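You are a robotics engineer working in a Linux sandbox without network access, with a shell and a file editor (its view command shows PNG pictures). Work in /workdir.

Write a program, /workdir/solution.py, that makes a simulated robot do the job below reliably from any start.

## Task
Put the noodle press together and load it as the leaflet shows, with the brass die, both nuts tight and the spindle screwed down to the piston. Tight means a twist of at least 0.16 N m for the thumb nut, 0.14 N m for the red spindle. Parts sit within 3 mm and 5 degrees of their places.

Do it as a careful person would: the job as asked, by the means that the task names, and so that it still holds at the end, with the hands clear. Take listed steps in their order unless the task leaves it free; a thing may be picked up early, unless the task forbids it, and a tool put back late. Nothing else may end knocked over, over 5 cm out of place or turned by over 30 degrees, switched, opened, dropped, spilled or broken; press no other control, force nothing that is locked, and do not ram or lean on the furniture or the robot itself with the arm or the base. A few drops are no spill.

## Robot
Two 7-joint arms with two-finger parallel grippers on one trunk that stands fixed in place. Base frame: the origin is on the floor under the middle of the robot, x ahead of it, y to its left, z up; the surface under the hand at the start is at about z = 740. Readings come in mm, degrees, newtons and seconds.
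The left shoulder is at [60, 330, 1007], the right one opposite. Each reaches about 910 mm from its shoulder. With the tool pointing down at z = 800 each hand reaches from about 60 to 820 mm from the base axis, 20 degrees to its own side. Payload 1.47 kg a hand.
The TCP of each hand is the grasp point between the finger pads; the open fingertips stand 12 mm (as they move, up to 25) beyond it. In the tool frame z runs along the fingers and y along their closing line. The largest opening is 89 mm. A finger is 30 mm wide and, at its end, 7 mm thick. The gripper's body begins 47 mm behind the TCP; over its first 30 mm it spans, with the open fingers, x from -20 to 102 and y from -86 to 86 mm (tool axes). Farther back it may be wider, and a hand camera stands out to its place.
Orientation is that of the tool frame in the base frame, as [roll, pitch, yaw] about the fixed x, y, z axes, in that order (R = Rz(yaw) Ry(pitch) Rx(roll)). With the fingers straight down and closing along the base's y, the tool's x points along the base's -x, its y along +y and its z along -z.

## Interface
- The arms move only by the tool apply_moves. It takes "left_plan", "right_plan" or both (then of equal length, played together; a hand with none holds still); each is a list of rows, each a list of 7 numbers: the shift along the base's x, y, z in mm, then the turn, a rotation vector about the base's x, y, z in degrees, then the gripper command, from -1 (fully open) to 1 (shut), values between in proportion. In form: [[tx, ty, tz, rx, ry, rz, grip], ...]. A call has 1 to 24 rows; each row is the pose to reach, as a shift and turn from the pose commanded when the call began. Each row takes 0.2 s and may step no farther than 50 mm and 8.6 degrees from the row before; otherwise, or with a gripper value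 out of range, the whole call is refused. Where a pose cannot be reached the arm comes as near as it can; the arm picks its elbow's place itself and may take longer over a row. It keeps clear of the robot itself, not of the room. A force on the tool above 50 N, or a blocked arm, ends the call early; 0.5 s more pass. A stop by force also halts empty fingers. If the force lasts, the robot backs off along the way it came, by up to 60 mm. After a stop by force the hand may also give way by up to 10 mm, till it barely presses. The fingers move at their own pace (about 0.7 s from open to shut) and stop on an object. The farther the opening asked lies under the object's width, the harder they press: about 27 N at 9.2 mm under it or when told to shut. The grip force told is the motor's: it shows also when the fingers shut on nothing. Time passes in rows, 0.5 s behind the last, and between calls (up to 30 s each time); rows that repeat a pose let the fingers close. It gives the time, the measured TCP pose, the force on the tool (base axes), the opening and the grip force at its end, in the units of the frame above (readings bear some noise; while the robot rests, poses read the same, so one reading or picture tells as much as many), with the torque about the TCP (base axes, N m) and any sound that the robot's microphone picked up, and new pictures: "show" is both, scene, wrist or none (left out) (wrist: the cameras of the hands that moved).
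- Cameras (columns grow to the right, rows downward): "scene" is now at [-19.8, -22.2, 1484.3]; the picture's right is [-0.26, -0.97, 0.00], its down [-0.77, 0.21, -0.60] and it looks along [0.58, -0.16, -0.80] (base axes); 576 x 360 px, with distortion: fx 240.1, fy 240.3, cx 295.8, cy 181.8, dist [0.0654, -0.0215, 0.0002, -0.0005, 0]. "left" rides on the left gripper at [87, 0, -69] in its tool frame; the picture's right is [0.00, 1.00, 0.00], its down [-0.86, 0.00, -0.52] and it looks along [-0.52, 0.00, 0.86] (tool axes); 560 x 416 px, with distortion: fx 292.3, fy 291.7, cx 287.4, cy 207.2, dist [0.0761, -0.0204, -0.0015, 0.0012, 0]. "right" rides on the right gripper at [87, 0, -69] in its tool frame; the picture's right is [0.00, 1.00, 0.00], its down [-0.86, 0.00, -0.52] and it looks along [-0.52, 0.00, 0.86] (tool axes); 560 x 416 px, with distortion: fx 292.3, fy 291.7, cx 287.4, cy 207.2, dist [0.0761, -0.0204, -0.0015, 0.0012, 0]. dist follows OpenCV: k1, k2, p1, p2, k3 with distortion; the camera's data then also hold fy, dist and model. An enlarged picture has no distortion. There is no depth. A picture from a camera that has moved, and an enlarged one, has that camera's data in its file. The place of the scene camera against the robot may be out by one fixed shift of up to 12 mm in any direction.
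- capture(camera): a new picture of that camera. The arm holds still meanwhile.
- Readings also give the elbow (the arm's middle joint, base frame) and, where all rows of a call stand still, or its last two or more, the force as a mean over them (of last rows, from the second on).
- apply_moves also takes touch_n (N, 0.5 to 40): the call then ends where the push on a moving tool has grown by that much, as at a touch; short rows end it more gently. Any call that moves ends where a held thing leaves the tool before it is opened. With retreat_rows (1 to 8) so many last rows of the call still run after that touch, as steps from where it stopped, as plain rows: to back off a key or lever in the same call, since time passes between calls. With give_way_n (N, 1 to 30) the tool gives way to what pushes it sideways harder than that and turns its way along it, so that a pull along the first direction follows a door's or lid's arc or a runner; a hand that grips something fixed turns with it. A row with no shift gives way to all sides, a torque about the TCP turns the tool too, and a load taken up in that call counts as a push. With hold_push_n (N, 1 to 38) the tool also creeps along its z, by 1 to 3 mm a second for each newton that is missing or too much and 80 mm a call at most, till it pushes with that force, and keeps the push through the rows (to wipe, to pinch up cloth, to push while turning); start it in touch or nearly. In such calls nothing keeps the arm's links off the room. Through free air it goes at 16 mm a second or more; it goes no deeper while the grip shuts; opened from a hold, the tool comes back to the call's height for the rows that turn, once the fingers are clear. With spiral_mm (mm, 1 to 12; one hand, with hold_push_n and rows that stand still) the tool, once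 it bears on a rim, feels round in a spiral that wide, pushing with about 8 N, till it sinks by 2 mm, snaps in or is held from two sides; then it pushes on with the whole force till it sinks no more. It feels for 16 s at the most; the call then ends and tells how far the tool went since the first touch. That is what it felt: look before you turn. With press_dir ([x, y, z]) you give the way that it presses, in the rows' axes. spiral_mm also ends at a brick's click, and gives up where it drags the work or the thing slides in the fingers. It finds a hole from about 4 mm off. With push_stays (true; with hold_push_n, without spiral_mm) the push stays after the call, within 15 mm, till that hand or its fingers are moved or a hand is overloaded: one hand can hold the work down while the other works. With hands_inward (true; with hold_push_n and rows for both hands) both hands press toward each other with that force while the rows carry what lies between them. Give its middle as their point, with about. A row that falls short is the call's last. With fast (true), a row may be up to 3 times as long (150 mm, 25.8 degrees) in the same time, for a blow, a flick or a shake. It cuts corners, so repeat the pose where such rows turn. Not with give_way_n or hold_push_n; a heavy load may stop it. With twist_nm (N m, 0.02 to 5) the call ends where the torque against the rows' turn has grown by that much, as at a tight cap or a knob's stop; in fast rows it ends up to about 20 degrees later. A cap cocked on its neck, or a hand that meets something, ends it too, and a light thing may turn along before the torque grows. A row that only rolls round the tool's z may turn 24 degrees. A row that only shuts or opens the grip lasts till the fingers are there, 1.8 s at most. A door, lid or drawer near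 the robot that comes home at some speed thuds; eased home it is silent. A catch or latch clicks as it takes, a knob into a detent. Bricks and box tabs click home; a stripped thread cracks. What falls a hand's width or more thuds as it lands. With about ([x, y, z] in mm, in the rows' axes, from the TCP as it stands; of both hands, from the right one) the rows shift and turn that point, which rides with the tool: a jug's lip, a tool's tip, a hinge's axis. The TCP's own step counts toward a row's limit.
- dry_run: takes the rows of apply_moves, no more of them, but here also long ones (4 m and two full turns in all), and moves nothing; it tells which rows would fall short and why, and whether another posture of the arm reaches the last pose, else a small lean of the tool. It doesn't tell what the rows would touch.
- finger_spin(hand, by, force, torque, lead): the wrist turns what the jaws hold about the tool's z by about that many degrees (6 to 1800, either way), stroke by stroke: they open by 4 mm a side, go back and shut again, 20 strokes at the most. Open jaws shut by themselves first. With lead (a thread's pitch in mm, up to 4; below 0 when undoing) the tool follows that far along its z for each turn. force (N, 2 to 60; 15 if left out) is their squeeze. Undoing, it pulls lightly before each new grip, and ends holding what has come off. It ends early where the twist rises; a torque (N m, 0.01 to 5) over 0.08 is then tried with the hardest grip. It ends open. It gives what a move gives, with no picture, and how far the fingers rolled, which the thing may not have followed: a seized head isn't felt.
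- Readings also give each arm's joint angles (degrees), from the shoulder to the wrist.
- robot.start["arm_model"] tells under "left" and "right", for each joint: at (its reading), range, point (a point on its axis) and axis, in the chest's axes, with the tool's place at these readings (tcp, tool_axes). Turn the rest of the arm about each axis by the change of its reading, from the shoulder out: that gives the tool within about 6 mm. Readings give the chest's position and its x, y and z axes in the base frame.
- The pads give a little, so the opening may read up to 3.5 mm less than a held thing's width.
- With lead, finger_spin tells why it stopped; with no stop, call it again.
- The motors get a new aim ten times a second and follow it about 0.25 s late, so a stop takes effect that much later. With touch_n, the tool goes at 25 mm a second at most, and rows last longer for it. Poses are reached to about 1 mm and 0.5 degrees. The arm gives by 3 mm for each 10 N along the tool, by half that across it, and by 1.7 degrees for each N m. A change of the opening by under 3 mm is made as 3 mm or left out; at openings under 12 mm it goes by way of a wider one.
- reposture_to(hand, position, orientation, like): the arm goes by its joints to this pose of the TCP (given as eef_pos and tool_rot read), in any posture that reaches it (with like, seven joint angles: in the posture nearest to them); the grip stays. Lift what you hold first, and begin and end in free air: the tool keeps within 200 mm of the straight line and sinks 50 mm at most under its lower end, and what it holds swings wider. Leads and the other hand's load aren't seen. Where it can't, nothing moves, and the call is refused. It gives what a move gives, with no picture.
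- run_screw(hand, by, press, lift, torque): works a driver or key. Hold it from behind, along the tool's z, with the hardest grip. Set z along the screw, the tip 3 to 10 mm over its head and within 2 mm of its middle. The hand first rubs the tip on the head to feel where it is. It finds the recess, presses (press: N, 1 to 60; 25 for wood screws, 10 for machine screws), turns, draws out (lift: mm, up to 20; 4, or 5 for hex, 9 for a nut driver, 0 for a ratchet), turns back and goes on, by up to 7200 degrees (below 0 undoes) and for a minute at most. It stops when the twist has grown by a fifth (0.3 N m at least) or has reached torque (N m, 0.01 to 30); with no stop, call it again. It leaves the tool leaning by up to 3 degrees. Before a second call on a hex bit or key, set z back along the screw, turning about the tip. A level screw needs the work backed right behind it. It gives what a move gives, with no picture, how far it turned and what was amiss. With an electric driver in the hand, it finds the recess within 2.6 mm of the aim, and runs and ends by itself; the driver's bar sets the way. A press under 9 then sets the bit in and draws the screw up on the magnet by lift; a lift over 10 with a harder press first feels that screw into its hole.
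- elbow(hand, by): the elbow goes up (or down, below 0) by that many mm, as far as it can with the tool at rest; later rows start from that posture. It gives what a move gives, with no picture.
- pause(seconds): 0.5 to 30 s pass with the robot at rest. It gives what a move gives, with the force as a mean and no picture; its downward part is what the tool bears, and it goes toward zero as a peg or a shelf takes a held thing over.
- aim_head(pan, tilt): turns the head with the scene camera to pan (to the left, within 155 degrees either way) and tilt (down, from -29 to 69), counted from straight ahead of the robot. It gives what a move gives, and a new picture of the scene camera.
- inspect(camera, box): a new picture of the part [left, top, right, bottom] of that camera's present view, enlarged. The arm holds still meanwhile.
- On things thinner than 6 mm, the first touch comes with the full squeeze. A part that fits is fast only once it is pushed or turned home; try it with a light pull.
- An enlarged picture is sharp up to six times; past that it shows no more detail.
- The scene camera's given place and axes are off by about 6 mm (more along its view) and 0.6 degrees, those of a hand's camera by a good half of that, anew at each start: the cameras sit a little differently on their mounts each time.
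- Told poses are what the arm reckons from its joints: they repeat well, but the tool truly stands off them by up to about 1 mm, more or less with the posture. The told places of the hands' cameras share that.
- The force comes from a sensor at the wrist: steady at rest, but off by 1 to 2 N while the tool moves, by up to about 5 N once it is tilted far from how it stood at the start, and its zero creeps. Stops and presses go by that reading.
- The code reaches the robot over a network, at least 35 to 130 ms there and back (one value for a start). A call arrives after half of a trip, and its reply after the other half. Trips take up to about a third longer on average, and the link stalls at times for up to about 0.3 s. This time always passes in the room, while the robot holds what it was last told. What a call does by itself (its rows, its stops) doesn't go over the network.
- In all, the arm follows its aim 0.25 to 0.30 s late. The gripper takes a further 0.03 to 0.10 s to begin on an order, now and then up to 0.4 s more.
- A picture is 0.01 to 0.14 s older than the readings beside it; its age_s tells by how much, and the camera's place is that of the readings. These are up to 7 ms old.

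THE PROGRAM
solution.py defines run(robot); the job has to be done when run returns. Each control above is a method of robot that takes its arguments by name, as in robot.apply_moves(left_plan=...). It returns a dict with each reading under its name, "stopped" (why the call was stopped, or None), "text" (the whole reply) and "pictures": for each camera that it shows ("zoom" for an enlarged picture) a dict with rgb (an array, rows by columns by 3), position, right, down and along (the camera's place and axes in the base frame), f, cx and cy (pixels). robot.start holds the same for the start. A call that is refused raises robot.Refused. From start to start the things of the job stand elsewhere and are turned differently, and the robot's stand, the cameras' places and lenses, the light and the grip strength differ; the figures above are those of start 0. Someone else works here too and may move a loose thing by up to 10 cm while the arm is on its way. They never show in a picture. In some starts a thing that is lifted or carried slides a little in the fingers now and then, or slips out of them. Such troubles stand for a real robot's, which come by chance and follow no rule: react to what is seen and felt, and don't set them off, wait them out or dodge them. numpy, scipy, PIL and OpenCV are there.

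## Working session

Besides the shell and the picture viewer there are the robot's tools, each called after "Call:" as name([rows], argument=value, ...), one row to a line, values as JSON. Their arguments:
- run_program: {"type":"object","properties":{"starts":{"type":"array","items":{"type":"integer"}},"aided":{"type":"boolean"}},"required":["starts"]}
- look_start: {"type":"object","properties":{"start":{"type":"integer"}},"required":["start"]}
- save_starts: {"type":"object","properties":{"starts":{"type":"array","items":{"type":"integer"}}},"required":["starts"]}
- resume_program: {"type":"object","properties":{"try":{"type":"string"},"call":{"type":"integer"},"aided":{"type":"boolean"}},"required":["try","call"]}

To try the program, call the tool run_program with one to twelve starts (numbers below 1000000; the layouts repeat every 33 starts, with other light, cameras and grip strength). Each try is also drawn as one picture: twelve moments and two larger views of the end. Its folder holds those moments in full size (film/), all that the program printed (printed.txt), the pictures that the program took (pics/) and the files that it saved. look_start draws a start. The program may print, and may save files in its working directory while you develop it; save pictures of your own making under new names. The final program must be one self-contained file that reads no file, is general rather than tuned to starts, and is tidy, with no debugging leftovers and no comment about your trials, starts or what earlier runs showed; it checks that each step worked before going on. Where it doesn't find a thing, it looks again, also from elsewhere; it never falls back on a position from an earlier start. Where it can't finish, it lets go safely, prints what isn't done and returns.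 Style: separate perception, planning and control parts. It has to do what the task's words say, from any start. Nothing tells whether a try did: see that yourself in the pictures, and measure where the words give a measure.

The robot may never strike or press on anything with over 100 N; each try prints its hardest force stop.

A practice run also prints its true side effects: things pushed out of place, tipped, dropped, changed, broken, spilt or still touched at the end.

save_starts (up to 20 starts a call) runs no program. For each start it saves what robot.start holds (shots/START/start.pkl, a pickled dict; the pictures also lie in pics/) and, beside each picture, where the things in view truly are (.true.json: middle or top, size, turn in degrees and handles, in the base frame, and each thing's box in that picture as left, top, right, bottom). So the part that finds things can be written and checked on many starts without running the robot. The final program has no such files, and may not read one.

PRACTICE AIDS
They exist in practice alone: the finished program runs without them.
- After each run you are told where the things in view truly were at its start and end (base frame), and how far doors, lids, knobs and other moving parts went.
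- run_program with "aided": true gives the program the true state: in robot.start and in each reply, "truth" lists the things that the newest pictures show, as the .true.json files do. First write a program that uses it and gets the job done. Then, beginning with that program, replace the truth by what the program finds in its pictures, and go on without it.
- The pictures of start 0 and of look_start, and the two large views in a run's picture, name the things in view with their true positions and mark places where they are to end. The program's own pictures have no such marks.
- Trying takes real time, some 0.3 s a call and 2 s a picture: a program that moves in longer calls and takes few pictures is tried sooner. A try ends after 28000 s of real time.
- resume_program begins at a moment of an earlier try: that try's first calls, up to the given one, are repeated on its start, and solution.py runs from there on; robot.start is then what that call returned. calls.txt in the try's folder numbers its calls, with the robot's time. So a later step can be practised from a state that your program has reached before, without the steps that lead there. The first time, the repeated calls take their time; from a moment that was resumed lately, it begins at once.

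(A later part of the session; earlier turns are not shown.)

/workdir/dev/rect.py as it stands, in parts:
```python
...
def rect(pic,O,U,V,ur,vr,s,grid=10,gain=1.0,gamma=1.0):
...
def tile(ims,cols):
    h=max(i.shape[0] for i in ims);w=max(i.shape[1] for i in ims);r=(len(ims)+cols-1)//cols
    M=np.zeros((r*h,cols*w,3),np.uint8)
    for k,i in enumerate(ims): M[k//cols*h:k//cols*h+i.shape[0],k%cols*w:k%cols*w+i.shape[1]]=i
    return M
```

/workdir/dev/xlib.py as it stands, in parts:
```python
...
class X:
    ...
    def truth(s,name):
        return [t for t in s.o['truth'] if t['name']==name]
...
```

```bash
cd /workdir; cat > /tmp/t.py <<'E'
import sys; sys.path.insert(0,'dev')
from rect import *
ims=[];W=[]
for s in (5,7,9,13):
    S=pickle.load(open(f'runs/008_start{s}/shots.pkl','rb'))
    M=None
    for t in S:
        if t[0]=='tile':
            im=rect(t[2],[0,0,745],[0,-1,0],[1,0,0],(-700,700),(200,1000),0.5,grid=0)
            M=im if M is None else np.where(M.sum(2,keepdims=True)>0,M,im)
    ims.append(M); W.append(S[0][2]['rgb'][...,::-1])
    print([(t[0],t[2]['rgb'].shape[:2],round(t[2]['f']),round(t[2]['cx']),round(t[2]['cy'])) for t in S[1:9:3]])
cv2.imwrite('/tmp/m.png',tile(ims,2)); cv2.imwrite('/tmp/m2.png',tile(W,2))
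E
python3 /tmp/t.py; tail -22 runs/008_start9/calls.txt | tr '\n' ';'
```

```text
[('tile', (358, 576), 881, 834, 358), ('tile', (358, 576), 880, 834, 15), ('stand', (414, 560), 464, 282, 207)]
[('tile', (358, 576), 910, 835, 358), ('tile', (358, 576), 908, 834, 15), ('stand', (414, 560), 465, 281, 207)]
[('tile', (358, 576), 1060, 836, 358), ('tile', (358, 576), 1059, 836, 15), ('stand', (414, 560), 465, 282, 207)]
[('tile', (358, 576), 1087, 837, 358), ('tile', (358, 576), 1086, 836, 15), ('stand', (414, 560), 465, 282, 207)]
19 32.0 s apply_moves;20 32.1 s inspect;21 34.0 s apply_moves;22 34.1 s inspect;23 38.4 s apply_moves;24 38.5 s inspect;25 41.2 s apply_moves;26 41.4 s inspect;27 43.9 s apply_moves;28 44.0 s inspect;29 46.3 s apply_moves;30 46.4 s inspect;31 49.1 s apply_moves;32 52.8 s apply_moves;33 52.9 s inspect;34 54.8 s apply_moves;35 54.9 s inspect;36 57.4 s apply_moves;37 57.5 s inspect;38 59.6 s apply_moves;39 59.7 s inspect;40 63.4 s apply_moves;
```

View /tmp/m.png

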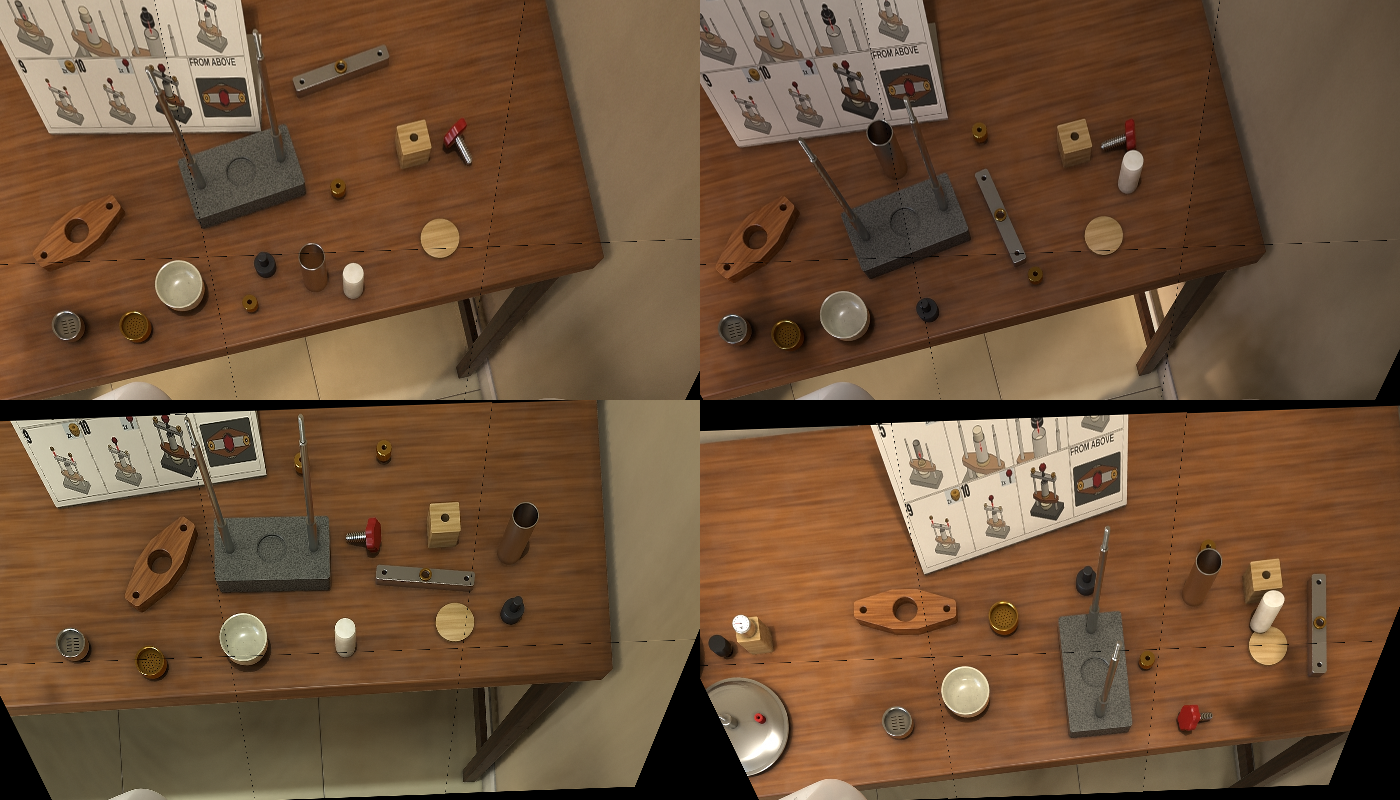

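View /tmp/m2.png

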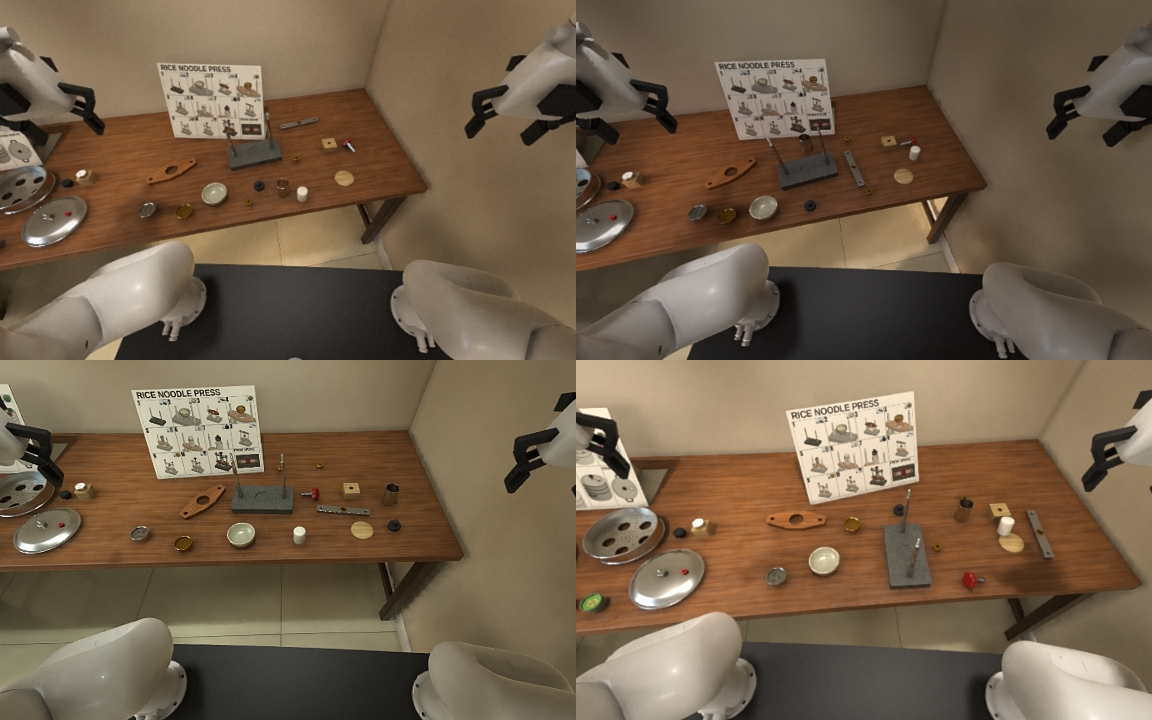

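```bash
cd /workdir; cat > /tmp/t.py <<'E'
import sys; sys.path.insert(0,'dev')
from rect import *
ims=[]
for s in (0,7,13):
    S=pickle.load(open(f'runs/008_start{s}/shots.pkl','rb')); T={t['name']:t for t in pickle.load(open(f'runs/008_start{s}/truth.pkl','rb'))}
    st=T['noodle press stand']; a=np.radians(st['yaw'])
    t=[t for t in S if t[0]=='stud'][0]; c=np.array(st['centre'][:2])+80*np.array([np.cos(a),np.sin(a)])
    ims.append(rect(t[2],[c[0],c[1],0],t[2]['right'],[0,0,1],(-15,15),(910,965),7,grid=5,gamma=.7))
for s in (0,7,13):
    S=pickle.load(open(f'runs/008_start{s}/shots.pkl','rb'))
    t=[t for t in S if t[0]=='red spindle'][0]
    ims.append(t[2]['rgb'][15:400,110:450,::-1])
a=np.hstack([i[:385] for i in ims[:3]]); 
S=pickle.load(open(f'runs/008_start0/shots.pkl','rb'))
b=[t[2]['rgb'][15:400,90:470,::-1] for t in S if t[0]=='stand']
r1=np.hstack([a,b[0],b[1]]); r2=np.hstack(ims[3:]+[b[2]])
w=min(r1.shape[1],r2.shape[1])
cv2.imwrite('/tmp/m.png',np.vstack([r1[:,:w],r2[:,:w]]))
E
python3 /tmp/t.py
```

```text
(no output)
```

View /tmp/m.png

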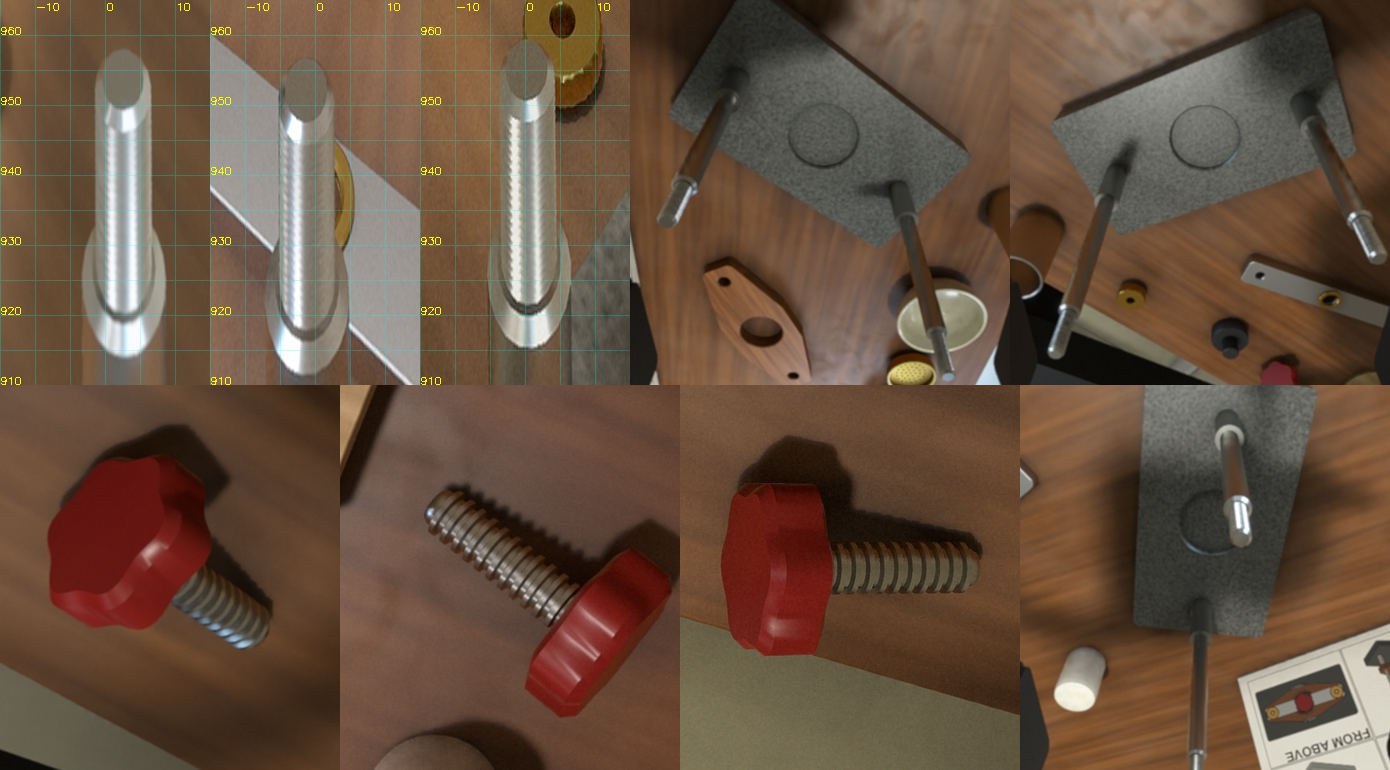

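```bash
cd /workdir; cat > /tmp/t.py <<'E'
import pickle,numpy as np
from scipy.spatial.transform import Rotation as Rot
np.set_printoptions(precision=2,suppress=True,linewidth=160)
N=np.array([[0,1,0],[-.8555,0,-.5179],[-.5179,0,.8555]]).T
def m(p,R,pic):
    C=np.stack([pic['right'],pic['down'],pic['along']],1)
    return R.T@(pic['position']-p),Rot.from_matrix(N.T@R.T@C).as_rotvec(degrees=True)
for s in range(0,4):
    d=pickle.load(open(f'shots/{s}/start.pkl','rb'))
    for h in ('left','right'):
        print(s,h,*m(np.array(d[h+'_eef_pos']),Rot.from_euler('xyz',d[h+'_tool_rot'],degrees=True).as_matrix(),d['pictures'][h]),d['pictures'][h]['f'],d['pictures'][h]['cx'],d['pictures'][h]['cy'],d['pictures'][h]['rgb'].shape)
for t in pickle.load(open('runs/008_start0/shots.pkl','rb'))[7:]:
    print(t[0],t[1],*m(*t[3],t[2]))
E
python3 /tmp/t.py
```

```text
0 left [ 85.9   -0.75 -69.7 ] [ 0.   -0.14 -0.02] 292.3 287.4 207.2 (416, 560, 3)
0 right [ 86.9   0.6 -68.7] [ 0.   -0.1  -0.05] 292.3 287.4 207.2 (416, 560, 3)
1 left [ 85.8  -1.3 -69.7] [ 0.11 -0.07 -0.08] 292.3 287.4 207.2 (416, 560, 3)
1 right [ 87.2   0.8 -68.6] [ 0.08 -0.04 -0.04] 292.3 287.4 207.2 (416, 560, 3)
2 left [ 86.1  -1.3 -69.6] [-0.03  0.02 -0.07] 292.3 287.4 207.2 (416, 560, 3)
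2 right [ 86.82   0.83 -68.85] [-0.06  0.01 -0.01] 292.3 287.4 207.2 (416, 560, 3)
3 left [ 86.1  -1.2 -69.7] [ 0.06  0.   -0.01] 292.3 287.4 207.2 (416, 560, 3)
3 right [ 86.9    0.58 -68.8 ] [-0.01  0.08  0.04] 292.3 287.4 207.2 (416, 560, 3)
stand right [ 86.87   0.86 -68.76] [ 0.21 -0.01 -0.02]
stand right [ 86.89   1.12 -68.8 ] [0.05 0.08 0.04]
stand right [ 86.83   0.95 -68.8 ] [-0.01 -0.1  -0.09]
stud right [ 87.27   0.61 -68.65] [-0.06 -0.    0.02]
stud right [ 87.17   1.06 -68.6 ] [-0.09 -0.08 -0.01]
thumb nut right [ 86.94   0.83 -68.85] [0.14 0.1  0.08]
red spindle right [ 87.15   0.62 -68.8 ] [0.03 0.08 0.02]
cross bar right [ 87.12   0.88 -69.01] [0.01 0.12 0.03]
rice dough right [ 86.98   0.85 -68.9 ] [0.05 0.08 0.1 ]
piston right [ 87.13   0.62 -68.66] [0.02 0.1  0.12]
thumb nut right [ 86.94   0.86 -68.9 ] [-0.06  0.14  0.03]
steel barrel left [ 86.09  -1.02 -69.45] [0.18 0.13 0.02]
noodle dish left [ 86.11  -1.1  -69.55] [0.11 0.14 0.02]
wooden cradle left [ 86.14  -1.11 -69.38] [0.06 0.15 0.07]
brass die left [ 85.91  -1.05 -69.85] [0.07 0.14 0.1 ]
```

```bash
mkdir -p /workdir/src; cd /workdir; cat > src/0_head.py <<'E'
"""Puts the rice noodle press together and loads it, in the order of its leaflet.

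The file has five parts:
  geometry    frames, and models of the parts, the gripper and the room
  perception  finds the parts in pictures by laying their models over the edges seen
  planning    postures, clearances, grasps and routes
  control     arm motions, guarded descents, gripping and screwing
  the job     the leaflet's steps, each with its check and its remedies

Lengths are in mm, angles in degrees, poses are 4 x 4 matrices in the base frame.
"""
import itertools
import math

import cv2
import numpy as np
from numpy.lib.stride_tricks import sliding_window_view
from scipy.spatial.transform import Rotation


class Trouble(Exception):
    """A step didn't work; the text says what was seen or felt."""

E
cat > src/1_geometry.py <<'E'

# ======================================================================================
# Geometry
# ======================================================================================

TABLE_Z = 740.0
X, Y, Z = np.eye(3)


def unit(v):
    v = np.asarray(v, float)
    return v / np.maximum(np.linalg.norm(v, axis=-1, keepdims=True), 1e-12)


def length(v):
    return float(np.linalg.norm(v))


def wrap(degrees):
    return (degrees + 180.0) % 360.0 - 180.0


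def bearing(v):
    return math.degrees(math.atan2(v[1], v[0]))


def angle_between(a, b):
    return math.degrees(math.acos(np.clip(unit(a) @ unit(b), -1.0, 1.0)))


def rotation(vector):
    """The matrix of a rotation vector given in degrees."""
    return cv2.Rodrigues(np.radians(np.asarray(vector, float)))[0]


def rotation_vector(matrix):
    return Rotation.from_matrix(matrix).as_rotvec(degrees=True)


def pose(place=(0, 0, 0), axes=None):
    frame = np.eye(4)
    frame[:3, 3] = place
    if axes is not None:
        frame[:3, :3] = axes
    return frame


def turn(vector):
    return pose(axes=rotation(vector))


def inverse(frame):
    return pose(-frame[:3, :3].T @ frame[:3, 3], frame[:3, :3].T)


def carry(frame, points):
    return np.asarray(points, float) @ frame[:3, :3].T + frame[:3, 3]


def shifted(frame, shift):
    return pose(frame[:3, 3] + shift, frame[:3, :3])


def turned_about(frame, point, vector):
    """The frame after a turn about a point, both given in the parent's axes."""
    return pose(point) @ turn(vector) @ pose(-np.asarray(point, float)) @ frame


def swing(start, end):
    """The shortest rotation vector that takes one direction to another."""
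    return unit(np.cross(start, end)) * angle_between(start, end)


def lean(frame):
    return angle_between(frame[:3, 2], Z)


def circle(radius, centre=(0.0, 0.0), count=72):
    angles = np.linspace(0, 2 * np.pi, count, endpoint=False)
    return np.stack([np.cos(angles), np.sin(angles)], 1) * np.reshape(radius, (-1, 1)) + centre


def rounded_box(half_x, half_y, radius):
    corners = []
    for quarter, signs in enumerate([(1, 1), (-1, 1), (-1, -1), (1, -1)]):
        angles = np.radians(90 * quarter + np.linspace(0, 90, 6))
        centre = np.multiply(signs, (half_x - radius, half_y - radius))
        corners.append(centre + radius * np.stack([np.cos(angles), np.sin(angles)], 1))
    return np.vstack(corners)


class Section:
    """Tabulated signed distance to a flat figure."""

    def __init__(self, outline, holes=(), step=0.25):
        outline = np.asarray(outline, float)
        self.step = step
        self.low, self.high = outline.min(0) - 25.0, outline.max(0) + 25.0
        size = np.ceil((self.high - self.low) / step).astype(int) + 1
        mask = np.zeros(size[::-1], np.uint8)
        for figure, value in [(outline, 1)] + [(hole, 0) for hole in holes]:
            cv2.fillPoly(mask, [np.round((figure - self.low) / step * 16).astype(np.int32)], value, shift=4)
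        outside, inside = (cv2.distanceTransform(m, cv2.DIST_L2, 5) for m in (1 - mask, mask))
        self.table = (outside - inside) * step

    def distance(self, u, v):
        near_u, near_v = np.clip(u, self.low[0], self.high[0]), np.clip(v, self.low[1], self.high[1])
        inner = self.table[((near_v - self.low[1]) / self.step + 0.5).astype(int),
                           ((near_u - self.low[0]) / self.step + 0.5).astype(int)]
        return inner + 0.8 * np.hypot(u - near_u, v - near_v)


def lathed(profile, x=0.0):
    """Distance function of a solid of revolution; its (radius, height) profile starts and ends on the axis."""
    profile = np.asarray(profile, float)
    section = Section(np.vstack([profile, profile[::-1] * (-1, 1)]))
    return lambda p: section.distance(np.hypot(p[..., 0] - x, p[..., 1]), p[..., 2])


def tube(inner, outer, low, high):
    section = Section([(inner, low), (outer, low), (outer, high), (inner, high)])
    return lambda p: section.distance(np.hypot(p[..., 0], p[..., 1]), p[..., 2])


def slab(outline, low, high, holes=(), step=0.25):
    section = Section(outline, holes, step)

    def distance(p):
        side = section.distance(p[..., 0], p[..., 1])
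        face = np.maximum(low - p[..., 2], p[..., 2] - high)
        return np.hypot(np.maximum(side, 0), np.maximum(face, 0)) + np.minimum(np.maximum(side, face), 0)
    return distance


def block(low, high):
    middle, half = np.add(low, high) / 2, np.abs(np.subtract(high, low)) / 2

    def distance(p):
        beyond = np.abs(p - middle) - half
        return np.linalg.norm(np.maximum(beyond, 0), axis=-1) + np.minimum(beyond.max(-1), 0)
    return distance


def loop(outline, height, weight=1.0, spacing=2.5):
    """A closed level edge, as rows of point, tangent and the weight it has in a fit."""
    closed = np.vstack([outline, outline[:1]])
    run = np.concatenate([[0], np.cumsum(np.linalg.norm(np.diff(closed, axis=0), axis=1))])
    at = np.linspace(0, run[-1], max(20, int(run[-1] / spacing)), endpoint=False)

    def point(s):
        return np.stack([np.interp(s % run[-1], run, closed[:, 0]), np.interp(s % run[-1], run, closed[:, 1]),
                         np.full(len(s), float(height))], 1)
    return np.hstack([point(at), unit(point(at + 0.4) - point(at - 0.4)), np.full((len(at), 1), weight)])


def ring(radius, height, weight=1.0, x=0.0):
    return loop(circle(radius, (x, 0.0), 180), height, weight)


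def patch(outline, height):
    return np.hstack([outline, np.full((len(outline), 1), float(height))])


class Shape:
    """A rigid thing in its own frame: z is up and its foot is at z = 0 when it stands as in the press.

    edges: its sharp edges; shafts: (x, radius, low, high, weight) of upright cylinders, which show an outline;
    spots: points on its faces that show its colour; period: the turn about z after which it looks the same.
    """

    def __init__(self, name, solids, edges, shafts=(), spots=(), colour=None, period=0):
        self.name, self.solids, self.shafts, self.colour, self.period = name, solids, shafts, colour, period
        self.edges = np.vstack(edges)
        self.spots = np.vstack(spots)
        hoops = [patch(circle(radius, (x, 0), 12), z) for x, radius, low, high, _ in shafts
                 for z in np.linspace(low, high, 2 + int((high - low) / 12))]
        self.skin = np.vstack([self.edges[::2, :3]] + hoops)
        self.height = self.skin[:, 2].max()
        self.middle = np.array([0.0, 0.0, self.height / 2])
        self.radius = np.linalg.norm(self.skin - self.middle, axis=1).max()
        self._contours = {}

    def distance(self, points):
        return np.min([solid(points) for solid in self.solids], axis=0)

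    def contour(self, eye):
        """All edges and outlines for an eye at this place, hidden ones included."""
        rows = [self.edges]
        for x, radius, low, high, weight in self.shafts:
            heights = np.arange(low + 1.0, high - 0.5, 2.5)
            towards = eye[:2] - (x, 0.0)
            spread = math.acos(min(1.0, radius / max(length(towards), 1e-6)))
            for side in (-spread, spread):
                angle = math.atan2(towards[1], towards[0]) + side
                rows.append([(x + radius * math.cos(angle), radius * math.sin(angle), z, 0, 0, 1, weight)
                             for z in heights])
        return np.vstack(rows)

    def seen_from(self, direction):
        """The visible contour and colour spots for a far eye, kept per direction."""
        key = tuple(np.round(unit(direction) * 9))
        if key not in self._contours:
            eye = self.middle + 800 * unit(key)
            contour = self.contour(eye)
            self._contours[key] = (contour[in_sight(contour[:, :3], eye, self.distance)],
                                   self.spots[in_sight(self.spots, eye, self.distance)])
        return self._contours[key]


def in_sight(points, eye, distance):
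    """Which points an eye sees past the solids of a distance function."""
    rays = unit(eye - points)
    far = np.minimum(np.linalg.norm(eye - points, axis=1) - 20.0, 320.0)
    run, free = np.full(len(points), 0.8), np.ones(len(points), bool)
    live = np.arange(len(points))
    for count in range(60):
        gap = distance(points[live] + rays[live] * run[live, None])
        free[live[gap < -0.45]] = False
        run[live] += np.maximum(gap, 0.7 + 0.04 * count)
        live = live[free[live] & (run[live] < far[live])]
        if not len(live):
            break
    return free


class Thing:
    """A shape at a pose."""

    def __init__(self, shape, frame, score=0.0):
        self.shape, self.frame, self.score = shape, frame, score

    @property
    def centre(self):
        return carry(self.frame, self.shape.middle)

    @property
    def skin(self):
        return carry(self.frame, self.shape.skin)

    def distance(self, points):
        return self.shape.distance((points - self.frame[:3, 3]) @ self.frame[:3, :3])


POST_X, POST_TOP = 80.0, 215.0


def model_stand():
    base = rounded_box(110, 60, 6)
    post = [(0, 20), (9, 20), (9, 74), (6, 74), (6, 184), (5, 186), (4, 186), (4, 213.7), (3, POST_TOP), (0, POST_TOP)]
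    edges = [loop(rounded_box(109.3, 59.3, 6), 23.6, 0.6), loop(base, 0, 0.15), ring(28, 24, 0.6)]
    solids, shafts = [slab(base, 0, 20), slab(base, 20, 24, [circle(28)])], []
    for x in (-POST_X, POST_X):
        solids.append(lathed(post, x))
        edges += [ring(9, 74, 0.5, x), ring(6, 184, 1.5, x), ring(4, 213.7, 1.0, x), ring(3, POST_TOP, 1.0, x)]
        shafts += [(x, 9, 30, 74, 0.5), (x, 6, 76, 184, 0.7), (x, 4, 188, 213, 2.0)]
    spots = patch(np.array(list(itertools.product((-100, -55, 55, 100), (-45, -22, 22, 45)))), 24)
    return Shape("stand", solids, edges, shafts, [spots], "grey", 180)


def model_dish():
    profile = [(0, 0), (27, 0), (27, 6), (38, 15), (44, 26), (45.5, 38), (42, 38), (40.5, 27), (35, 17), (24, 9), (0, 8)]
    edges = [ring(45.5, 37.5), ring(42.3, 38), ring(44, 26, 0.1), ring(38, 15, 0.05), ring(27, 0, 0.1)]
    return Shape("dish", [lathed(profile)], edges, (), [patch(circle(r, count=8), z) for r, z in ((12, 9), (24, 10), (35, 18))],
                 "cream")


def model_cradle():
    half = np.array([(98, -12), (98, 12), (96.8, 16.3), (93, 19), (25, 38), (-25, 38), (-93, 19), (-96.8, 16.3)])
    outline = np.vstack([half, -half])
    holes = [circle(23.5)] + [circle(6.6, (x, 0)) for x in (-POST_X, POST_X)]
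    edges = [loop(outline, 16, 0.6), loop(outline, 0, 0.3), ring(23.5, 15.5), ring(23.5, 0, 0.4)]
    edges += [ring(6.6, 15.5, 1.5, x) for x in (-POST_X, POST_X)]
    spots = patch(np.array(list(itertools.product((-60, -40, 40, 60), (-15, 0, 15)))), 16)
    return Shape("cradle", [slab(outline, 0, 16, holes)], edges, (), [spots], "wood", 180)


def model_die(name, colour):
    profile = [(0, 0), (22.9, 0), (22.9, 8), (28.5, 8), (28.5, 20), (26.5, 20), (24.6, 18), (24.6, 12), (0, 12)]
    edges = [ring(28.5, 19.8), ring(26.5, 20), ring(24.6, 18, 0.6), ring(24.6, 12, 0.4), ring(28.5, 8, 0.4), ring(22.9, 0, 0.2)]
    spots = [patch(circle(r, count=8), z) for r, z in ((9, 12), (20, 12), (27.5, 20), (14, 0))]
    return Shape(name, [lathed(profile)], edges, [(0, 28.5, 8, 20, 0.4)], spots, colour)


def model_barrel():
    edges = [ring(24, 69.7), ring(21.7, 69.7), ring(24, 0.3, 0.4), ring(21.7, 0.3, 0.3)]
    return Shape("barrel", [tube(21.6, 24, 0, 70)], edges, [(0, 24, 0, 70, 0.4)], [patch(circle(22.8, count=12), 70)])


def model_dough():
    spots = [patch(circle(10, count=6), z) for z in (0, 53)] + [patch(circle(19.5, count=8), z) for z in (18, 38)]
    return Shape("dough", [lathed([(0, 0), (19.5, 0), (19.5, 53), (0, 53)])], [ring(19, 52.5), ring(19, 0.5)],
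                 [(0, 19.5, 2, 51, 1.0)], spots, "white")


def model_piston():
    profile = [(0, 0), (21, 0), (21, 17), (9, 17), (9, 34), (0, 34)]
    edges = [ring(20.8, 16.5), ring(20.8, 1, 0.7), ring(8.8, 33.4)]
    spots = [patch(circle(15, count=8), z) for z in (0, 17)] + [patch(circle(4, count=3), 34)]
    return Shape("piston", [lathed(profile)], edges, [(0, 21, 1, 16, 1.0), (0, 9, 17, 33, 0.4)], spots, "black")


def model_bar():
    outline = rounded_box(96, 14, 4)
    holes = [circle(6.2)] + [circle(4.6, (x, 0)) for x in (-POST_X, POST_X)]
    edges = [loop(outline, 13.7, 0.7), loop(outline, 0, 0.2), ring(11.5, 16.6), ring(7.2, 17, 0.7)]
    edges += [ring(r, z, 1.0, x) for x in (-POST_X, POST_X) for r, z in ((5.5, 14), (4.6, 13))]
    spots = patch(np.array(list(itertools.product((-62, -45, -28, 28, 45, 62), (-7, 7)))), 14)
    return Shape("cross bar", [slab(outline, 0, 14, holes), tube(6.2, 11.5, 10, 17)], edges, (), [spots], "steel", 180)


def model_nut():
    section = Section([(4.1, 0), (9, 0), (9, 7), (15, 7), (15, 16), (14, 17), (4.1, 17)])
    edges = [ring(14, 17), ring(14.8, 16, 0.5), ring(4.8, 17, 1.5), ring(14.7, 7.3, 0.4), ring(9, 0, 0.5), ring(4.8, 0, 1.0)]
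    spots = [patch(circle(9.5, count=8), 17), patch(circle(12, count=8), 7), patch(circle(15, count=8), 12)]
    return Shape("thumb nut", [lambda p: section.distance(np.hypot(p[..., 0], p[..., 1]), p[..., 2])], edges,
                 [(0, 14.8, 7, 16, 0.5)], spots, "brass")


SHAFT, KNOB_TOP = 47.0, 65.0


def model_spindle():
    lobes = 1 + 0.065 * np.cos(6 * np.linspace(0, 2 * np.pi, 144, endpoint=False))
    knob = circle(22.0 * lobes, count=144)
    edges = [loop(knob, KNOB_TOP - 2.5), loop(knob, SHAFT + 1), loop(circle(19.8 * lobes, count=144), KNOB_TOP, 0.4), ring(5, 0.5)]
    spots = [patch(circle(14, count=6), z) for z in (SHAFT, KNOB_TOP)] + [patch(knob[::12], 56)]
    return Shape("spindle", [slab(knob, SHAFT, KNOB_TOP), lathed([(0, 0), (6, 0), (6, 50), (0, 50)])], edges,
                 [(0, 5.6, 2, SHAFT, 1.0)], spots, "red", 60)


def model_rest():
    outline = rounded_box(28, 28, 3)
    return Shape("spindle rest", [slab(outline, 0, 30)], [loop(outline, 30), loop(outline, 0, 0.5), ring(8, 30)], (),
                 [patch(circle(18, count=8), 30)], "pine", 90)


def model_board():
    return Shape("dough board", [lathed([(0, 0), (38, 0), (38, 5), (0, 5)])], [ring(38, 5)], (),
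                 [patch(circle(r, count=8), 5) for r in (14, 29)], "pine")


STAND, DISH, CRADLE, BARREL, DOUGH = model_stand(), model_dish(), model_cradle(), model_barrel(), model_dough()
DIE, STEEL_DIE = model_die("brass die", "brass"), model_die("steel die", "steel")
PISTON, BAR, NUT, SPINDLE, REST, BOARD = model_piston(), model_bar(), model_nut(), model_spindle(), model_rest(), model_board()

# The gripper, in the tool frame.
FULL_OPENING = 89.0
CAMERA_AT = pose((87, 0, -69), np.array([[0, 1, 0], [-0.8555, 0, -0.5179], [-0.5179, 0, 0.8555]]).T)


def fingertip(opening):
    """How far the fingertips stand beyond the TCP; the linkage swings them forward as they close."""
    return math.sqrt(55.0 ** 2 - (opening / 2 - 9.0) ** 2) - 30.0


def finger_blocks(opening):
    half, tip = opening / 2, fingertip(opening)
    blocks = []
    for side in (-1, 1):
        blocks += [((-15.5, side * half, tip - 38), (15.5, side * (half + 6), tip)),
                   ((-10, side * (half + 6), tip - 50), (10, side * (half + 12.5), tip - 7.5)),
                   ((-15, side * half, tip - 70), (15, side * (half + 20), tip - 38))]
    return blocks


def fingers_at(tool, opening):
    """Distance function of the two fingers."""
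    solids, back = [block(low, high) for low, high in finger_blocks(opening)], inverse(tool)
    return lambda points: np.min([solid(carry(back, points)) for solid in solids], axis=0)

E
cat > src/2_perception.py <<'E'

# ======================================================================================
# Perception
# ======================================================================================

class View:
    """A picture without distortion, and the pose of its camera (x right, y down, z along the view)."""

    def __init__(self, rgb, camera, f, cx, cy):
        self.rgb, self.camera, self.f, self.centre = rgb, camera, f, np.array([cx, cy], float)
        self.tones = np.log(rgb.astype(np.float32) + 6.0)
        self._slopes = None

    @classmethod
    def of(cls, picture):
        axes = Rotation.from_matrix(np.stack([picture[k] for k in ("right", "down", "along")], 1)).as_matrix()
        return cls(np.asarray(picture["rgb"]), pose(picture["position"], axes), picture["f"], picture["cx"], picture["cy"])

    @classmethod
    def joined(cls, tiles):
        """One view from enlarged tiles that were taken from the same place."""
        f = tiles[0].f
        corners = np.array([[-t.centre * f / t.f, (t.rgb.shape[1::-1] - t.centre) * f / t.f] for t in tiles])
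        centre, size = -corners[:, 0].min(0), np.ceil(corners[:, 1].max(0) - corners[:, 0].min(0)).astype(int)
        total, weight = np.zeros((size[1], size[0], 3), np.float32), np.zeros((size[1], size[0]), np.float32)
        for tile in tiles:
            scale = f / tile.f
            affine = np.hstack([np.eye(2) * scale, (centre - tile.centre * scale)[:, None]])
            inside = np.pad(np.ones(np.subtract(tile.rgb.shape[:2], 2), np.uint8), 1)
            share = cv2.warpAffine(np.minimum(cv2.distanceTransform(inside, cv2.DIST_L1, 3), 8), affine, tuple(size)) + 1e-6
            total += share[..., None] * cv2.warpAffine(tile.rgb, affine, tuple(size), borderMode=cv2.BORDER_REPLICATE)
            weight += share
        return cls((total / weight[..., None]).astype(np.uint8), tiles[0].camera, f, *centre)

    @property
    def eye(self):
        return self.camera[:3, 3]

    def pixels(self, seen):
        """Pixels of points given in the camera's frame."""
        return self.centre + self.f * seen[..., :2] / np.maximum(seen[..., 2:], 1.0)

    def project(self, points):
        return self.pixels(carry(inverse(self.camera), points))

    def holds(self, pixels, border=3.0):
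        return ((pixels > border) & (pixels < np.subtract(self.rgb.shape[1::-1], border + 1))).all(-1)

    def on_plane(self, pixels, height):
        rays = np.concatenate([(pixels - self.centre) / self.f, np.ones(pixels.shape[:-1] + (1,))], -1) @ self.camera[:3, :3].T
        return self.eye + rays * (height - self.eye[2]) / np.minimum(rays[..., 2:], -1e-3)

    def slopes(self):
        """Gradients of the tones along columns and rows, and the size that counts as a clear edge."""
        if self._slopes is None:
            smooth = cv2.GaussianBlur(self.tones, (0, 0), 1.0)
            du, dv = (cv2.Sobel(smooth, cv2.CV_32F, *order, ksize=3, scale=0.125) for order in ((1, 0), (0, 1)))
            grain = np.median(np.sqrt((du[::3, ::3] ** 2 + dv[::3, ::3] ** 2).sum(-1)))
            self._slopes = du, dv, 0.015 + 1.5 * grain
        return self._slopes


def sample(image, pixels):
    flat = pixels.reshape(len(pixels), -1, 2).astype(np.float32)
    values = cv2.remap(image, flat[..., 0], flat[..., 1], cv2.INTER_LINEAR, borderMode=cv2.BORDER_REPLICATE)
    return values.reshape(pixels.shape[:-1] + image.shape[2:])


# --- fitting a model to the edges of pictures ----------------------------------------------

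class EdgeSearch:
    """The edges of a picture that lie across the visible contour of a shape, within a reach in mm."""

    def __init__(self, view, shape, seen_pose, reach, hidden_by=None):
        self.view = view
        eye = inverse(seen_pose)[:3, 3]
        contour = shape.contour(eye)
        contour = contour[view.holds(view.pixels(carry(seen_pose, contour[:, :3])))]
        in_base = view.camera @ seen_pose

        def distance(points):
            own = shape.distance(points)
            return own if hidden_by is None else np.minimum(own, hidden_by(carry(in_base, points)) - 1.0)
        contour = contour[in_sight(contour[:, :3], eye, distance)] if len(contour) else contour
        self.points, self.weights = contour[:, :3], contour[:, 6]
        if len(contour):
            self._measure(contour, seen_pose, reach)

    def _measure(self, contour, seen_pose, reach):
        view, seen = self.view, carry(seen_pose, self.points)
        self.start = view.pixels(seen)
        along = unit(view.pixels(carry(seen_pose, self.points + 0.1 * contour[:, 3:6])) - self.start)
        self.across = along[:, ::-1] * (1, -1)
        self.pixel = seen[:, 2] / view.f
        half = int(np.clip(reach / np.median(self.pixel), 4, 40))
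        steps = np.arange(-half, half + 1.0)
        grid = (self.start[:, None, None] + steps[None, :, None, None] * self.across[:, None, None]
                + np.array([-2.0, 0.0, 2.0])[None, None, :, None] * along[:, None, None])
        du, dv, clear = view.slopes()
        du, dv = sample(du, grid).mean(2), sample(dv, grid).mean(2)
        cross, lengthwise = (np.linalg.norm(du * d[:, None, :1] + dv * d[:, None, 1:], axis=-1) for d in (self.across, along))
        before, here, after = cross[:, :-2], cross[:, 1:-1], cross[:, 2:]
        aligned = here ** 2 / (here ** 2 + 2 * lengthwise[:, 1:-1] ** 2 + 1e-12)
        self.strength = ((here >= before) & (here > after)) * aligned * here ** 2 / (here ** 2 + clear ** 2)
        fraction = np.clip(0.5 * (before - after) / np.minimum(before - 2 * here + after, -1e-9), -0.5, 0.5)
        self.offsets = (steps[1:-1] + fraction) * self.pixel[:, None]

    def displacement(self, seen_pose):
        """How far each contour point has gone across its edge, in mm."""
        return ((self.view.pixels(carry(seen_pose, self.points)) - self.start) * self.across).sum(1) * self.pixel

    def _matches(self, moved, width):
        width = np.maximum(width, 0.7 * self.pixel)[:, None]
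        return self.strength * np.exp(-0.5 * ((self.offsets - moved[:, None]) / width) ** 2)

    def pull(self, moved, width):
        """For each contour point, the way to the edges near it and the trust in it."""
        matches = self._matches(moved, width)
        total = matches.sum(1) + 1e-9
        return (matches * self.offsets).sum(1) / total - moved, self.weights * total / (total + 0.3)

    def support(self, moved):
        return self.weights * self._matches(moved, 0.45).max(1)


def fit_edges(sightings, poses_of, spread, widths=(2.0, 1.0, 0.5, 0.3)):
    """Finds the numbers for which the models lie on the edges seen.

    sightings: (view, shape, distance function of what may hide it); poses_of(numbers): each shape's pose in its
    camera's frame; spread: how far from zero each number is expected. Gives the numbers and the share of the
    contour that lies on edges.
    """
    spread = np.asarray(spread, float)
    numbers, searches = np.zeros(len(spread)), []
    for stage, width in enumerate(widths):
        if stage % 2 == 0:
            searches = [EdgeSearch(view, shape, seen, 3 * width, hidden_by)
                        for (view, shape, hidden_by), seen in zip(sightings, poses_of(numbers))]
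            if sum(len(s.points) for s in searches) < 12:
                return numbers, 0.0

        def moved_by(trial):
            return [s.displacement(seen) for s, seen in zip(searches, poses_of(trial)) if len(s.points)]
        used = [s for s in searches if len(s.points)]
        here = np.concatenate(moved_by(numbers))
        slope = np.stack([np.concatenate(moved_by(numbers + 0.05 * e)) - here for e in np.eye(len(spread))], 1) / 0.05
        for _ in range(6):
            miss, trust = map(np.concatenate, zip(*[s.pull(m, width) for s, m in zip(used, moved_by(numbers))]))
            weighted = slope.T * trust / (4 * max(width, 0.4) ** 2)
            numbers = numbers + np.linalg.solve(weighted @ slope + np.diag(spread ** -2), weighted @ miss - numbers / spread ** 2)
    support = sum(s.support(m).sum() for s, m in zip(used, moved_by(numbers)))
    return numbers, float(support / sum(s.weights.sum() for s in used))


def fit_thing(views, thing, spread, hidden_by=None, widths=(2.0, 1.0, 0.5, 0.3), axes=None):
    """Refines a thing's pose; spread: expected shifts along and turns about the given axes (the base's by default)."""
    axes = np.eye(3) if axes is None else axes
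    spread = np.asarray(spread, float)
    free = np.flatnonzero(spread)
    backs, centre = [inverse(view.camera) for view in views], thing.centre

    def frame_of(numbers):
        change = np.zeros(6)
        change[free] = numbers
        return shifted(turned_about(thing.frame, centre, axes @ change[3:]), axes @ change[:3])
    numbers, support = fit_edges([(view, thing.shape, hidden_by) for view in views],
                                 lambda n: [back @ frame_of(n) for back in backs], spread[free], widths)
    return Thing(thing.shape, frame_of(numbers), support)


def calibrate(views, stand):
    """The error of a hand camera's told pose, and the stand's pose, from views of the stand from several sides."""
    def error_of(numbers):
        return pose(numbers[3:6], rotation(numbers[6:]))

    def frame_of(numbers):
        return shifted(stand.frame @ turn(Z * numbers[2]), (numbers[0], numbers[1], 0))
    numbers, support = fit_edges([(view, STAND, None) for view in views],
                                 lambda n: [inverse(view.camera @ error_of(n)) @ frame_of(n) for view in views],
                                 (10, 10, 3, 3, 3, 3, 0.35, 0.35, 0.35), (4.0, 3.0, 2.0, 1.2, 0.7, 0.5, 0.3, 0.25))
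    return error_of(numbers), Thing(STAND, frame_of(numbers), support)

E
cat > dev/load.py <<'E'
import glob,pickle,sys,time,os
for f in sorted(glob.glob('/workdir/src/[0-9]_*.py')): exec(compile(open(f).read(),f,'exec'))
np.set_printoptions(precision=2,suppress=True,linewidth=170)
sys.path.insert(0,'/workdir/dev')
from rect import tile
NAMES={'noodle press stand':STAND,'noodle dish':DISH,'wooden cradle':CRADLE,'brass die':DIE,'slotted steel die':STEEL_DIE,'steel barrel':BARREL,'rice dough':DOUGH,'piston':PISTON,'cross bar':BAR,'thumb nut':NUT,'red spindle':SPINDLE,'spindle rest':REST,'dough board':BOARD}
def truth_thing(t):
    sh=NAMES[t['name']]; c=t['centre']
    return Thing(sh,pose((c[0],c[1],t['foot_top_z'][0]),rotation(Z*t['yaw'])))
def overlay(view,things,scale=1,hidden_by=None,gamma=.75,col=(0,255,0)):
    im=cv2.resize(((view.rgb/255.)**gamma*255).astype(np.uint8)[...,::-1],None,fx=scale,fy=scale,interpolation=cv2.INTER_CUBIC).copy()
    for t in things:
        s=EdgeSearch(view,t.shape,inverse(view.camera)@t.frame,1,hidden_by)
        if len(s.points):
            for p in s.start: cv2.circle(im,tuple(np.round(((p+.5)*scale-.5)*16).astype(int)),14,col,-1,cv2.LINE_AA,4)
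    return im
E
cat > /tmp/t.py <<'E'
exec(open('/workdir/dev/load.py').read())
ims=[]
for s in (0,5,7,9,13):
    S=pickle.load(open(f'runs/008_start{s}/shots.pkl','rb')); TT=pickle.load(open(f'runs/008_start{s}/truth.pkl','rb'))
    st=truth_thing([t for t in TT if t['name']=='noodle press stand'][0])
    V=[View.of(t[2]) for t in S if t[0] in('stand','stud')]; h=[t[1] for t in S if t[0]=='stand'][0]
    t0=time.time(); E,f=calibrate(V,st)
    print(s,h,'err',E[:3,3],rotation_vector(E[:3,:3]),'stand',f.frame[:3,3]-st.frame[:3,3],round(bearing(f.frame[:3,0])-bearing(st.frame[:3,0]),2),round(f.score,2),round(time.time()-t0,1))
    for v in V:
        v.camera=v.camera@E; g=fit_thing([v],f,(3,3,0,0,0,2),widths=(1,.5,.3,.3)); print('    ',g.frame[:2,3]-f.frame[:2,3],round(g.score,2),end='')
    print()
    if s==7: ims+=[overlay(v,[f]) for v in V[2:4]]
    for t in S:
        if t[1]==h and t[0] in NAMES and t[0]!='red spindle':
            v=View.of(t[2]); v.camera=v.camera@E
            tr=min((truth_thing(k) for k in TT if k['name']==t[0]),key=lambda k:length(v.project(k.centre)-(280,207)))
            g=fit_thing([v],tr,(3,3,0,0,0,3)); print('   ',t[0],g.frame[:2,3]-tr.frame[:2,3],round(g.score,2),end='')
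            if s in(7,0) and len(ims)<12: ims.append(overlay(v,[g]))
    print()
cv2.imwrite('/tmp/m.png',tile([i[20:400,100:470] for i in ims],4))
E
python3 /tmp/t.py
```

```text
0 right err [-2.05 -0.11  3.25] [ 0.14 -0.14 -0.19] stand [ 0.41 -1.14  0.  ] 0.24 0.47 0.4
     [ 0.05 -0.13] 0.4     [-0.13 -0.01] 0.42     [0.1 0.1] 0.54     [-1.35 -1.09] 0.72     [-0.22  0.31] 0.57
    thumb nut [ 3.11 -1.22] 0.85    cross bar [2.72 0.47] 0.57    rice dough [2.3  0.02] 0.68    piston [3.17 0.4 ] 0.54    thumb nut [2.08 0.82] 0.85
5 left err [-2.53 -4.79  7.18] [ 0.15 -0.09 -0.16] stand [0.78 0.75 0.  ] 0.12 0.52 0.4
     [-0.23 -0.19] 0.44     [-0.04  0.12] 0.54     [ 0.15 -0.13] 0.58     [-0.45  0.42] 0.62     [-1.48 -0.31] 0.65
    cross bar [ 2.54 -0.17] 0.61    thumb nut [ 3.16 -0.84] 0.81    steel barrel [ 3.49 -0.67] 0.63    piston [ 4.55 -0.03] 0.68    thumb nut [ 3.7  -0.09] 0.87    noodle dish [4.27 2.36] 0.46    brass die [1.87 1.3 ] 0.63    wooden cradle [3.22 3.15] 0.38
7 left err [ 1.57 -0.43  2.36] [-0.05 -0.36  0.25] stand [-0.99  0.12  0.  ] 0.21 0.49 0.4
     [-0.1  -0.09] 0.47     [-0.08  0.22] 0.45     [ 0.13 -0.32] 0.56     [-0.77 -0.36] 0.65     [ 0.4  -0.05] 0.61
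    thumb nut [ 2.67 -0.97] 0.87    cross bar [ 2.45 -0.27] 0.58    thumb nut [ 2.27 -0.08] 0.84    piston [2.85 0.1 ] 0.57    steel barrel [2.37 0.37] 0.66    noodle dish [3.84 1.95] 0.52    brass die [0.11 1.66] 0.61    wooden cradle [1.95 1.81] 0.39
9 left err [ 3.52 -2.69  8.08] [ 0.23  0.32 -0.19] stand [0.61 1.14 0.  ] 0.25 0.47 0.3
     [0.05 0.24] 0.48     [ 0.22 -0.01] 0.45     [-0.09 -0.67] 0.48     [-0.06  0.01] 0.6
    rice dough [ 2.69 -0.79] 0.59    noodle dish [1.89 0.78] 0.32    wooden cradle [3.27 1.57] 0.35    brass die [1.38 1.59] 0.62
13 right err [ 2.83 -0.53  3.93] [ 0.   -0.67  0.31] stand [1.64 0.74 0.  ] 0.21 0.46 0.4
     [ 0.01 -0.17] 0.43     [-0.12  0.11] 0.54     [ 0.36 -0.02] 0.43     [ 0.23 -0.92] 0.63     [-0.01  0.34] 0.68
    cross bar [4.23 0.89] 0.55    rice dough [6.93 1.56] 0.54    thumb nut [4.22 1.42] 0.93    steel barrel [4.11 1.3 ] 0.61    thumb nut [4.01 3.02] 0.85    piston [4.06 2.58] 0.61
```

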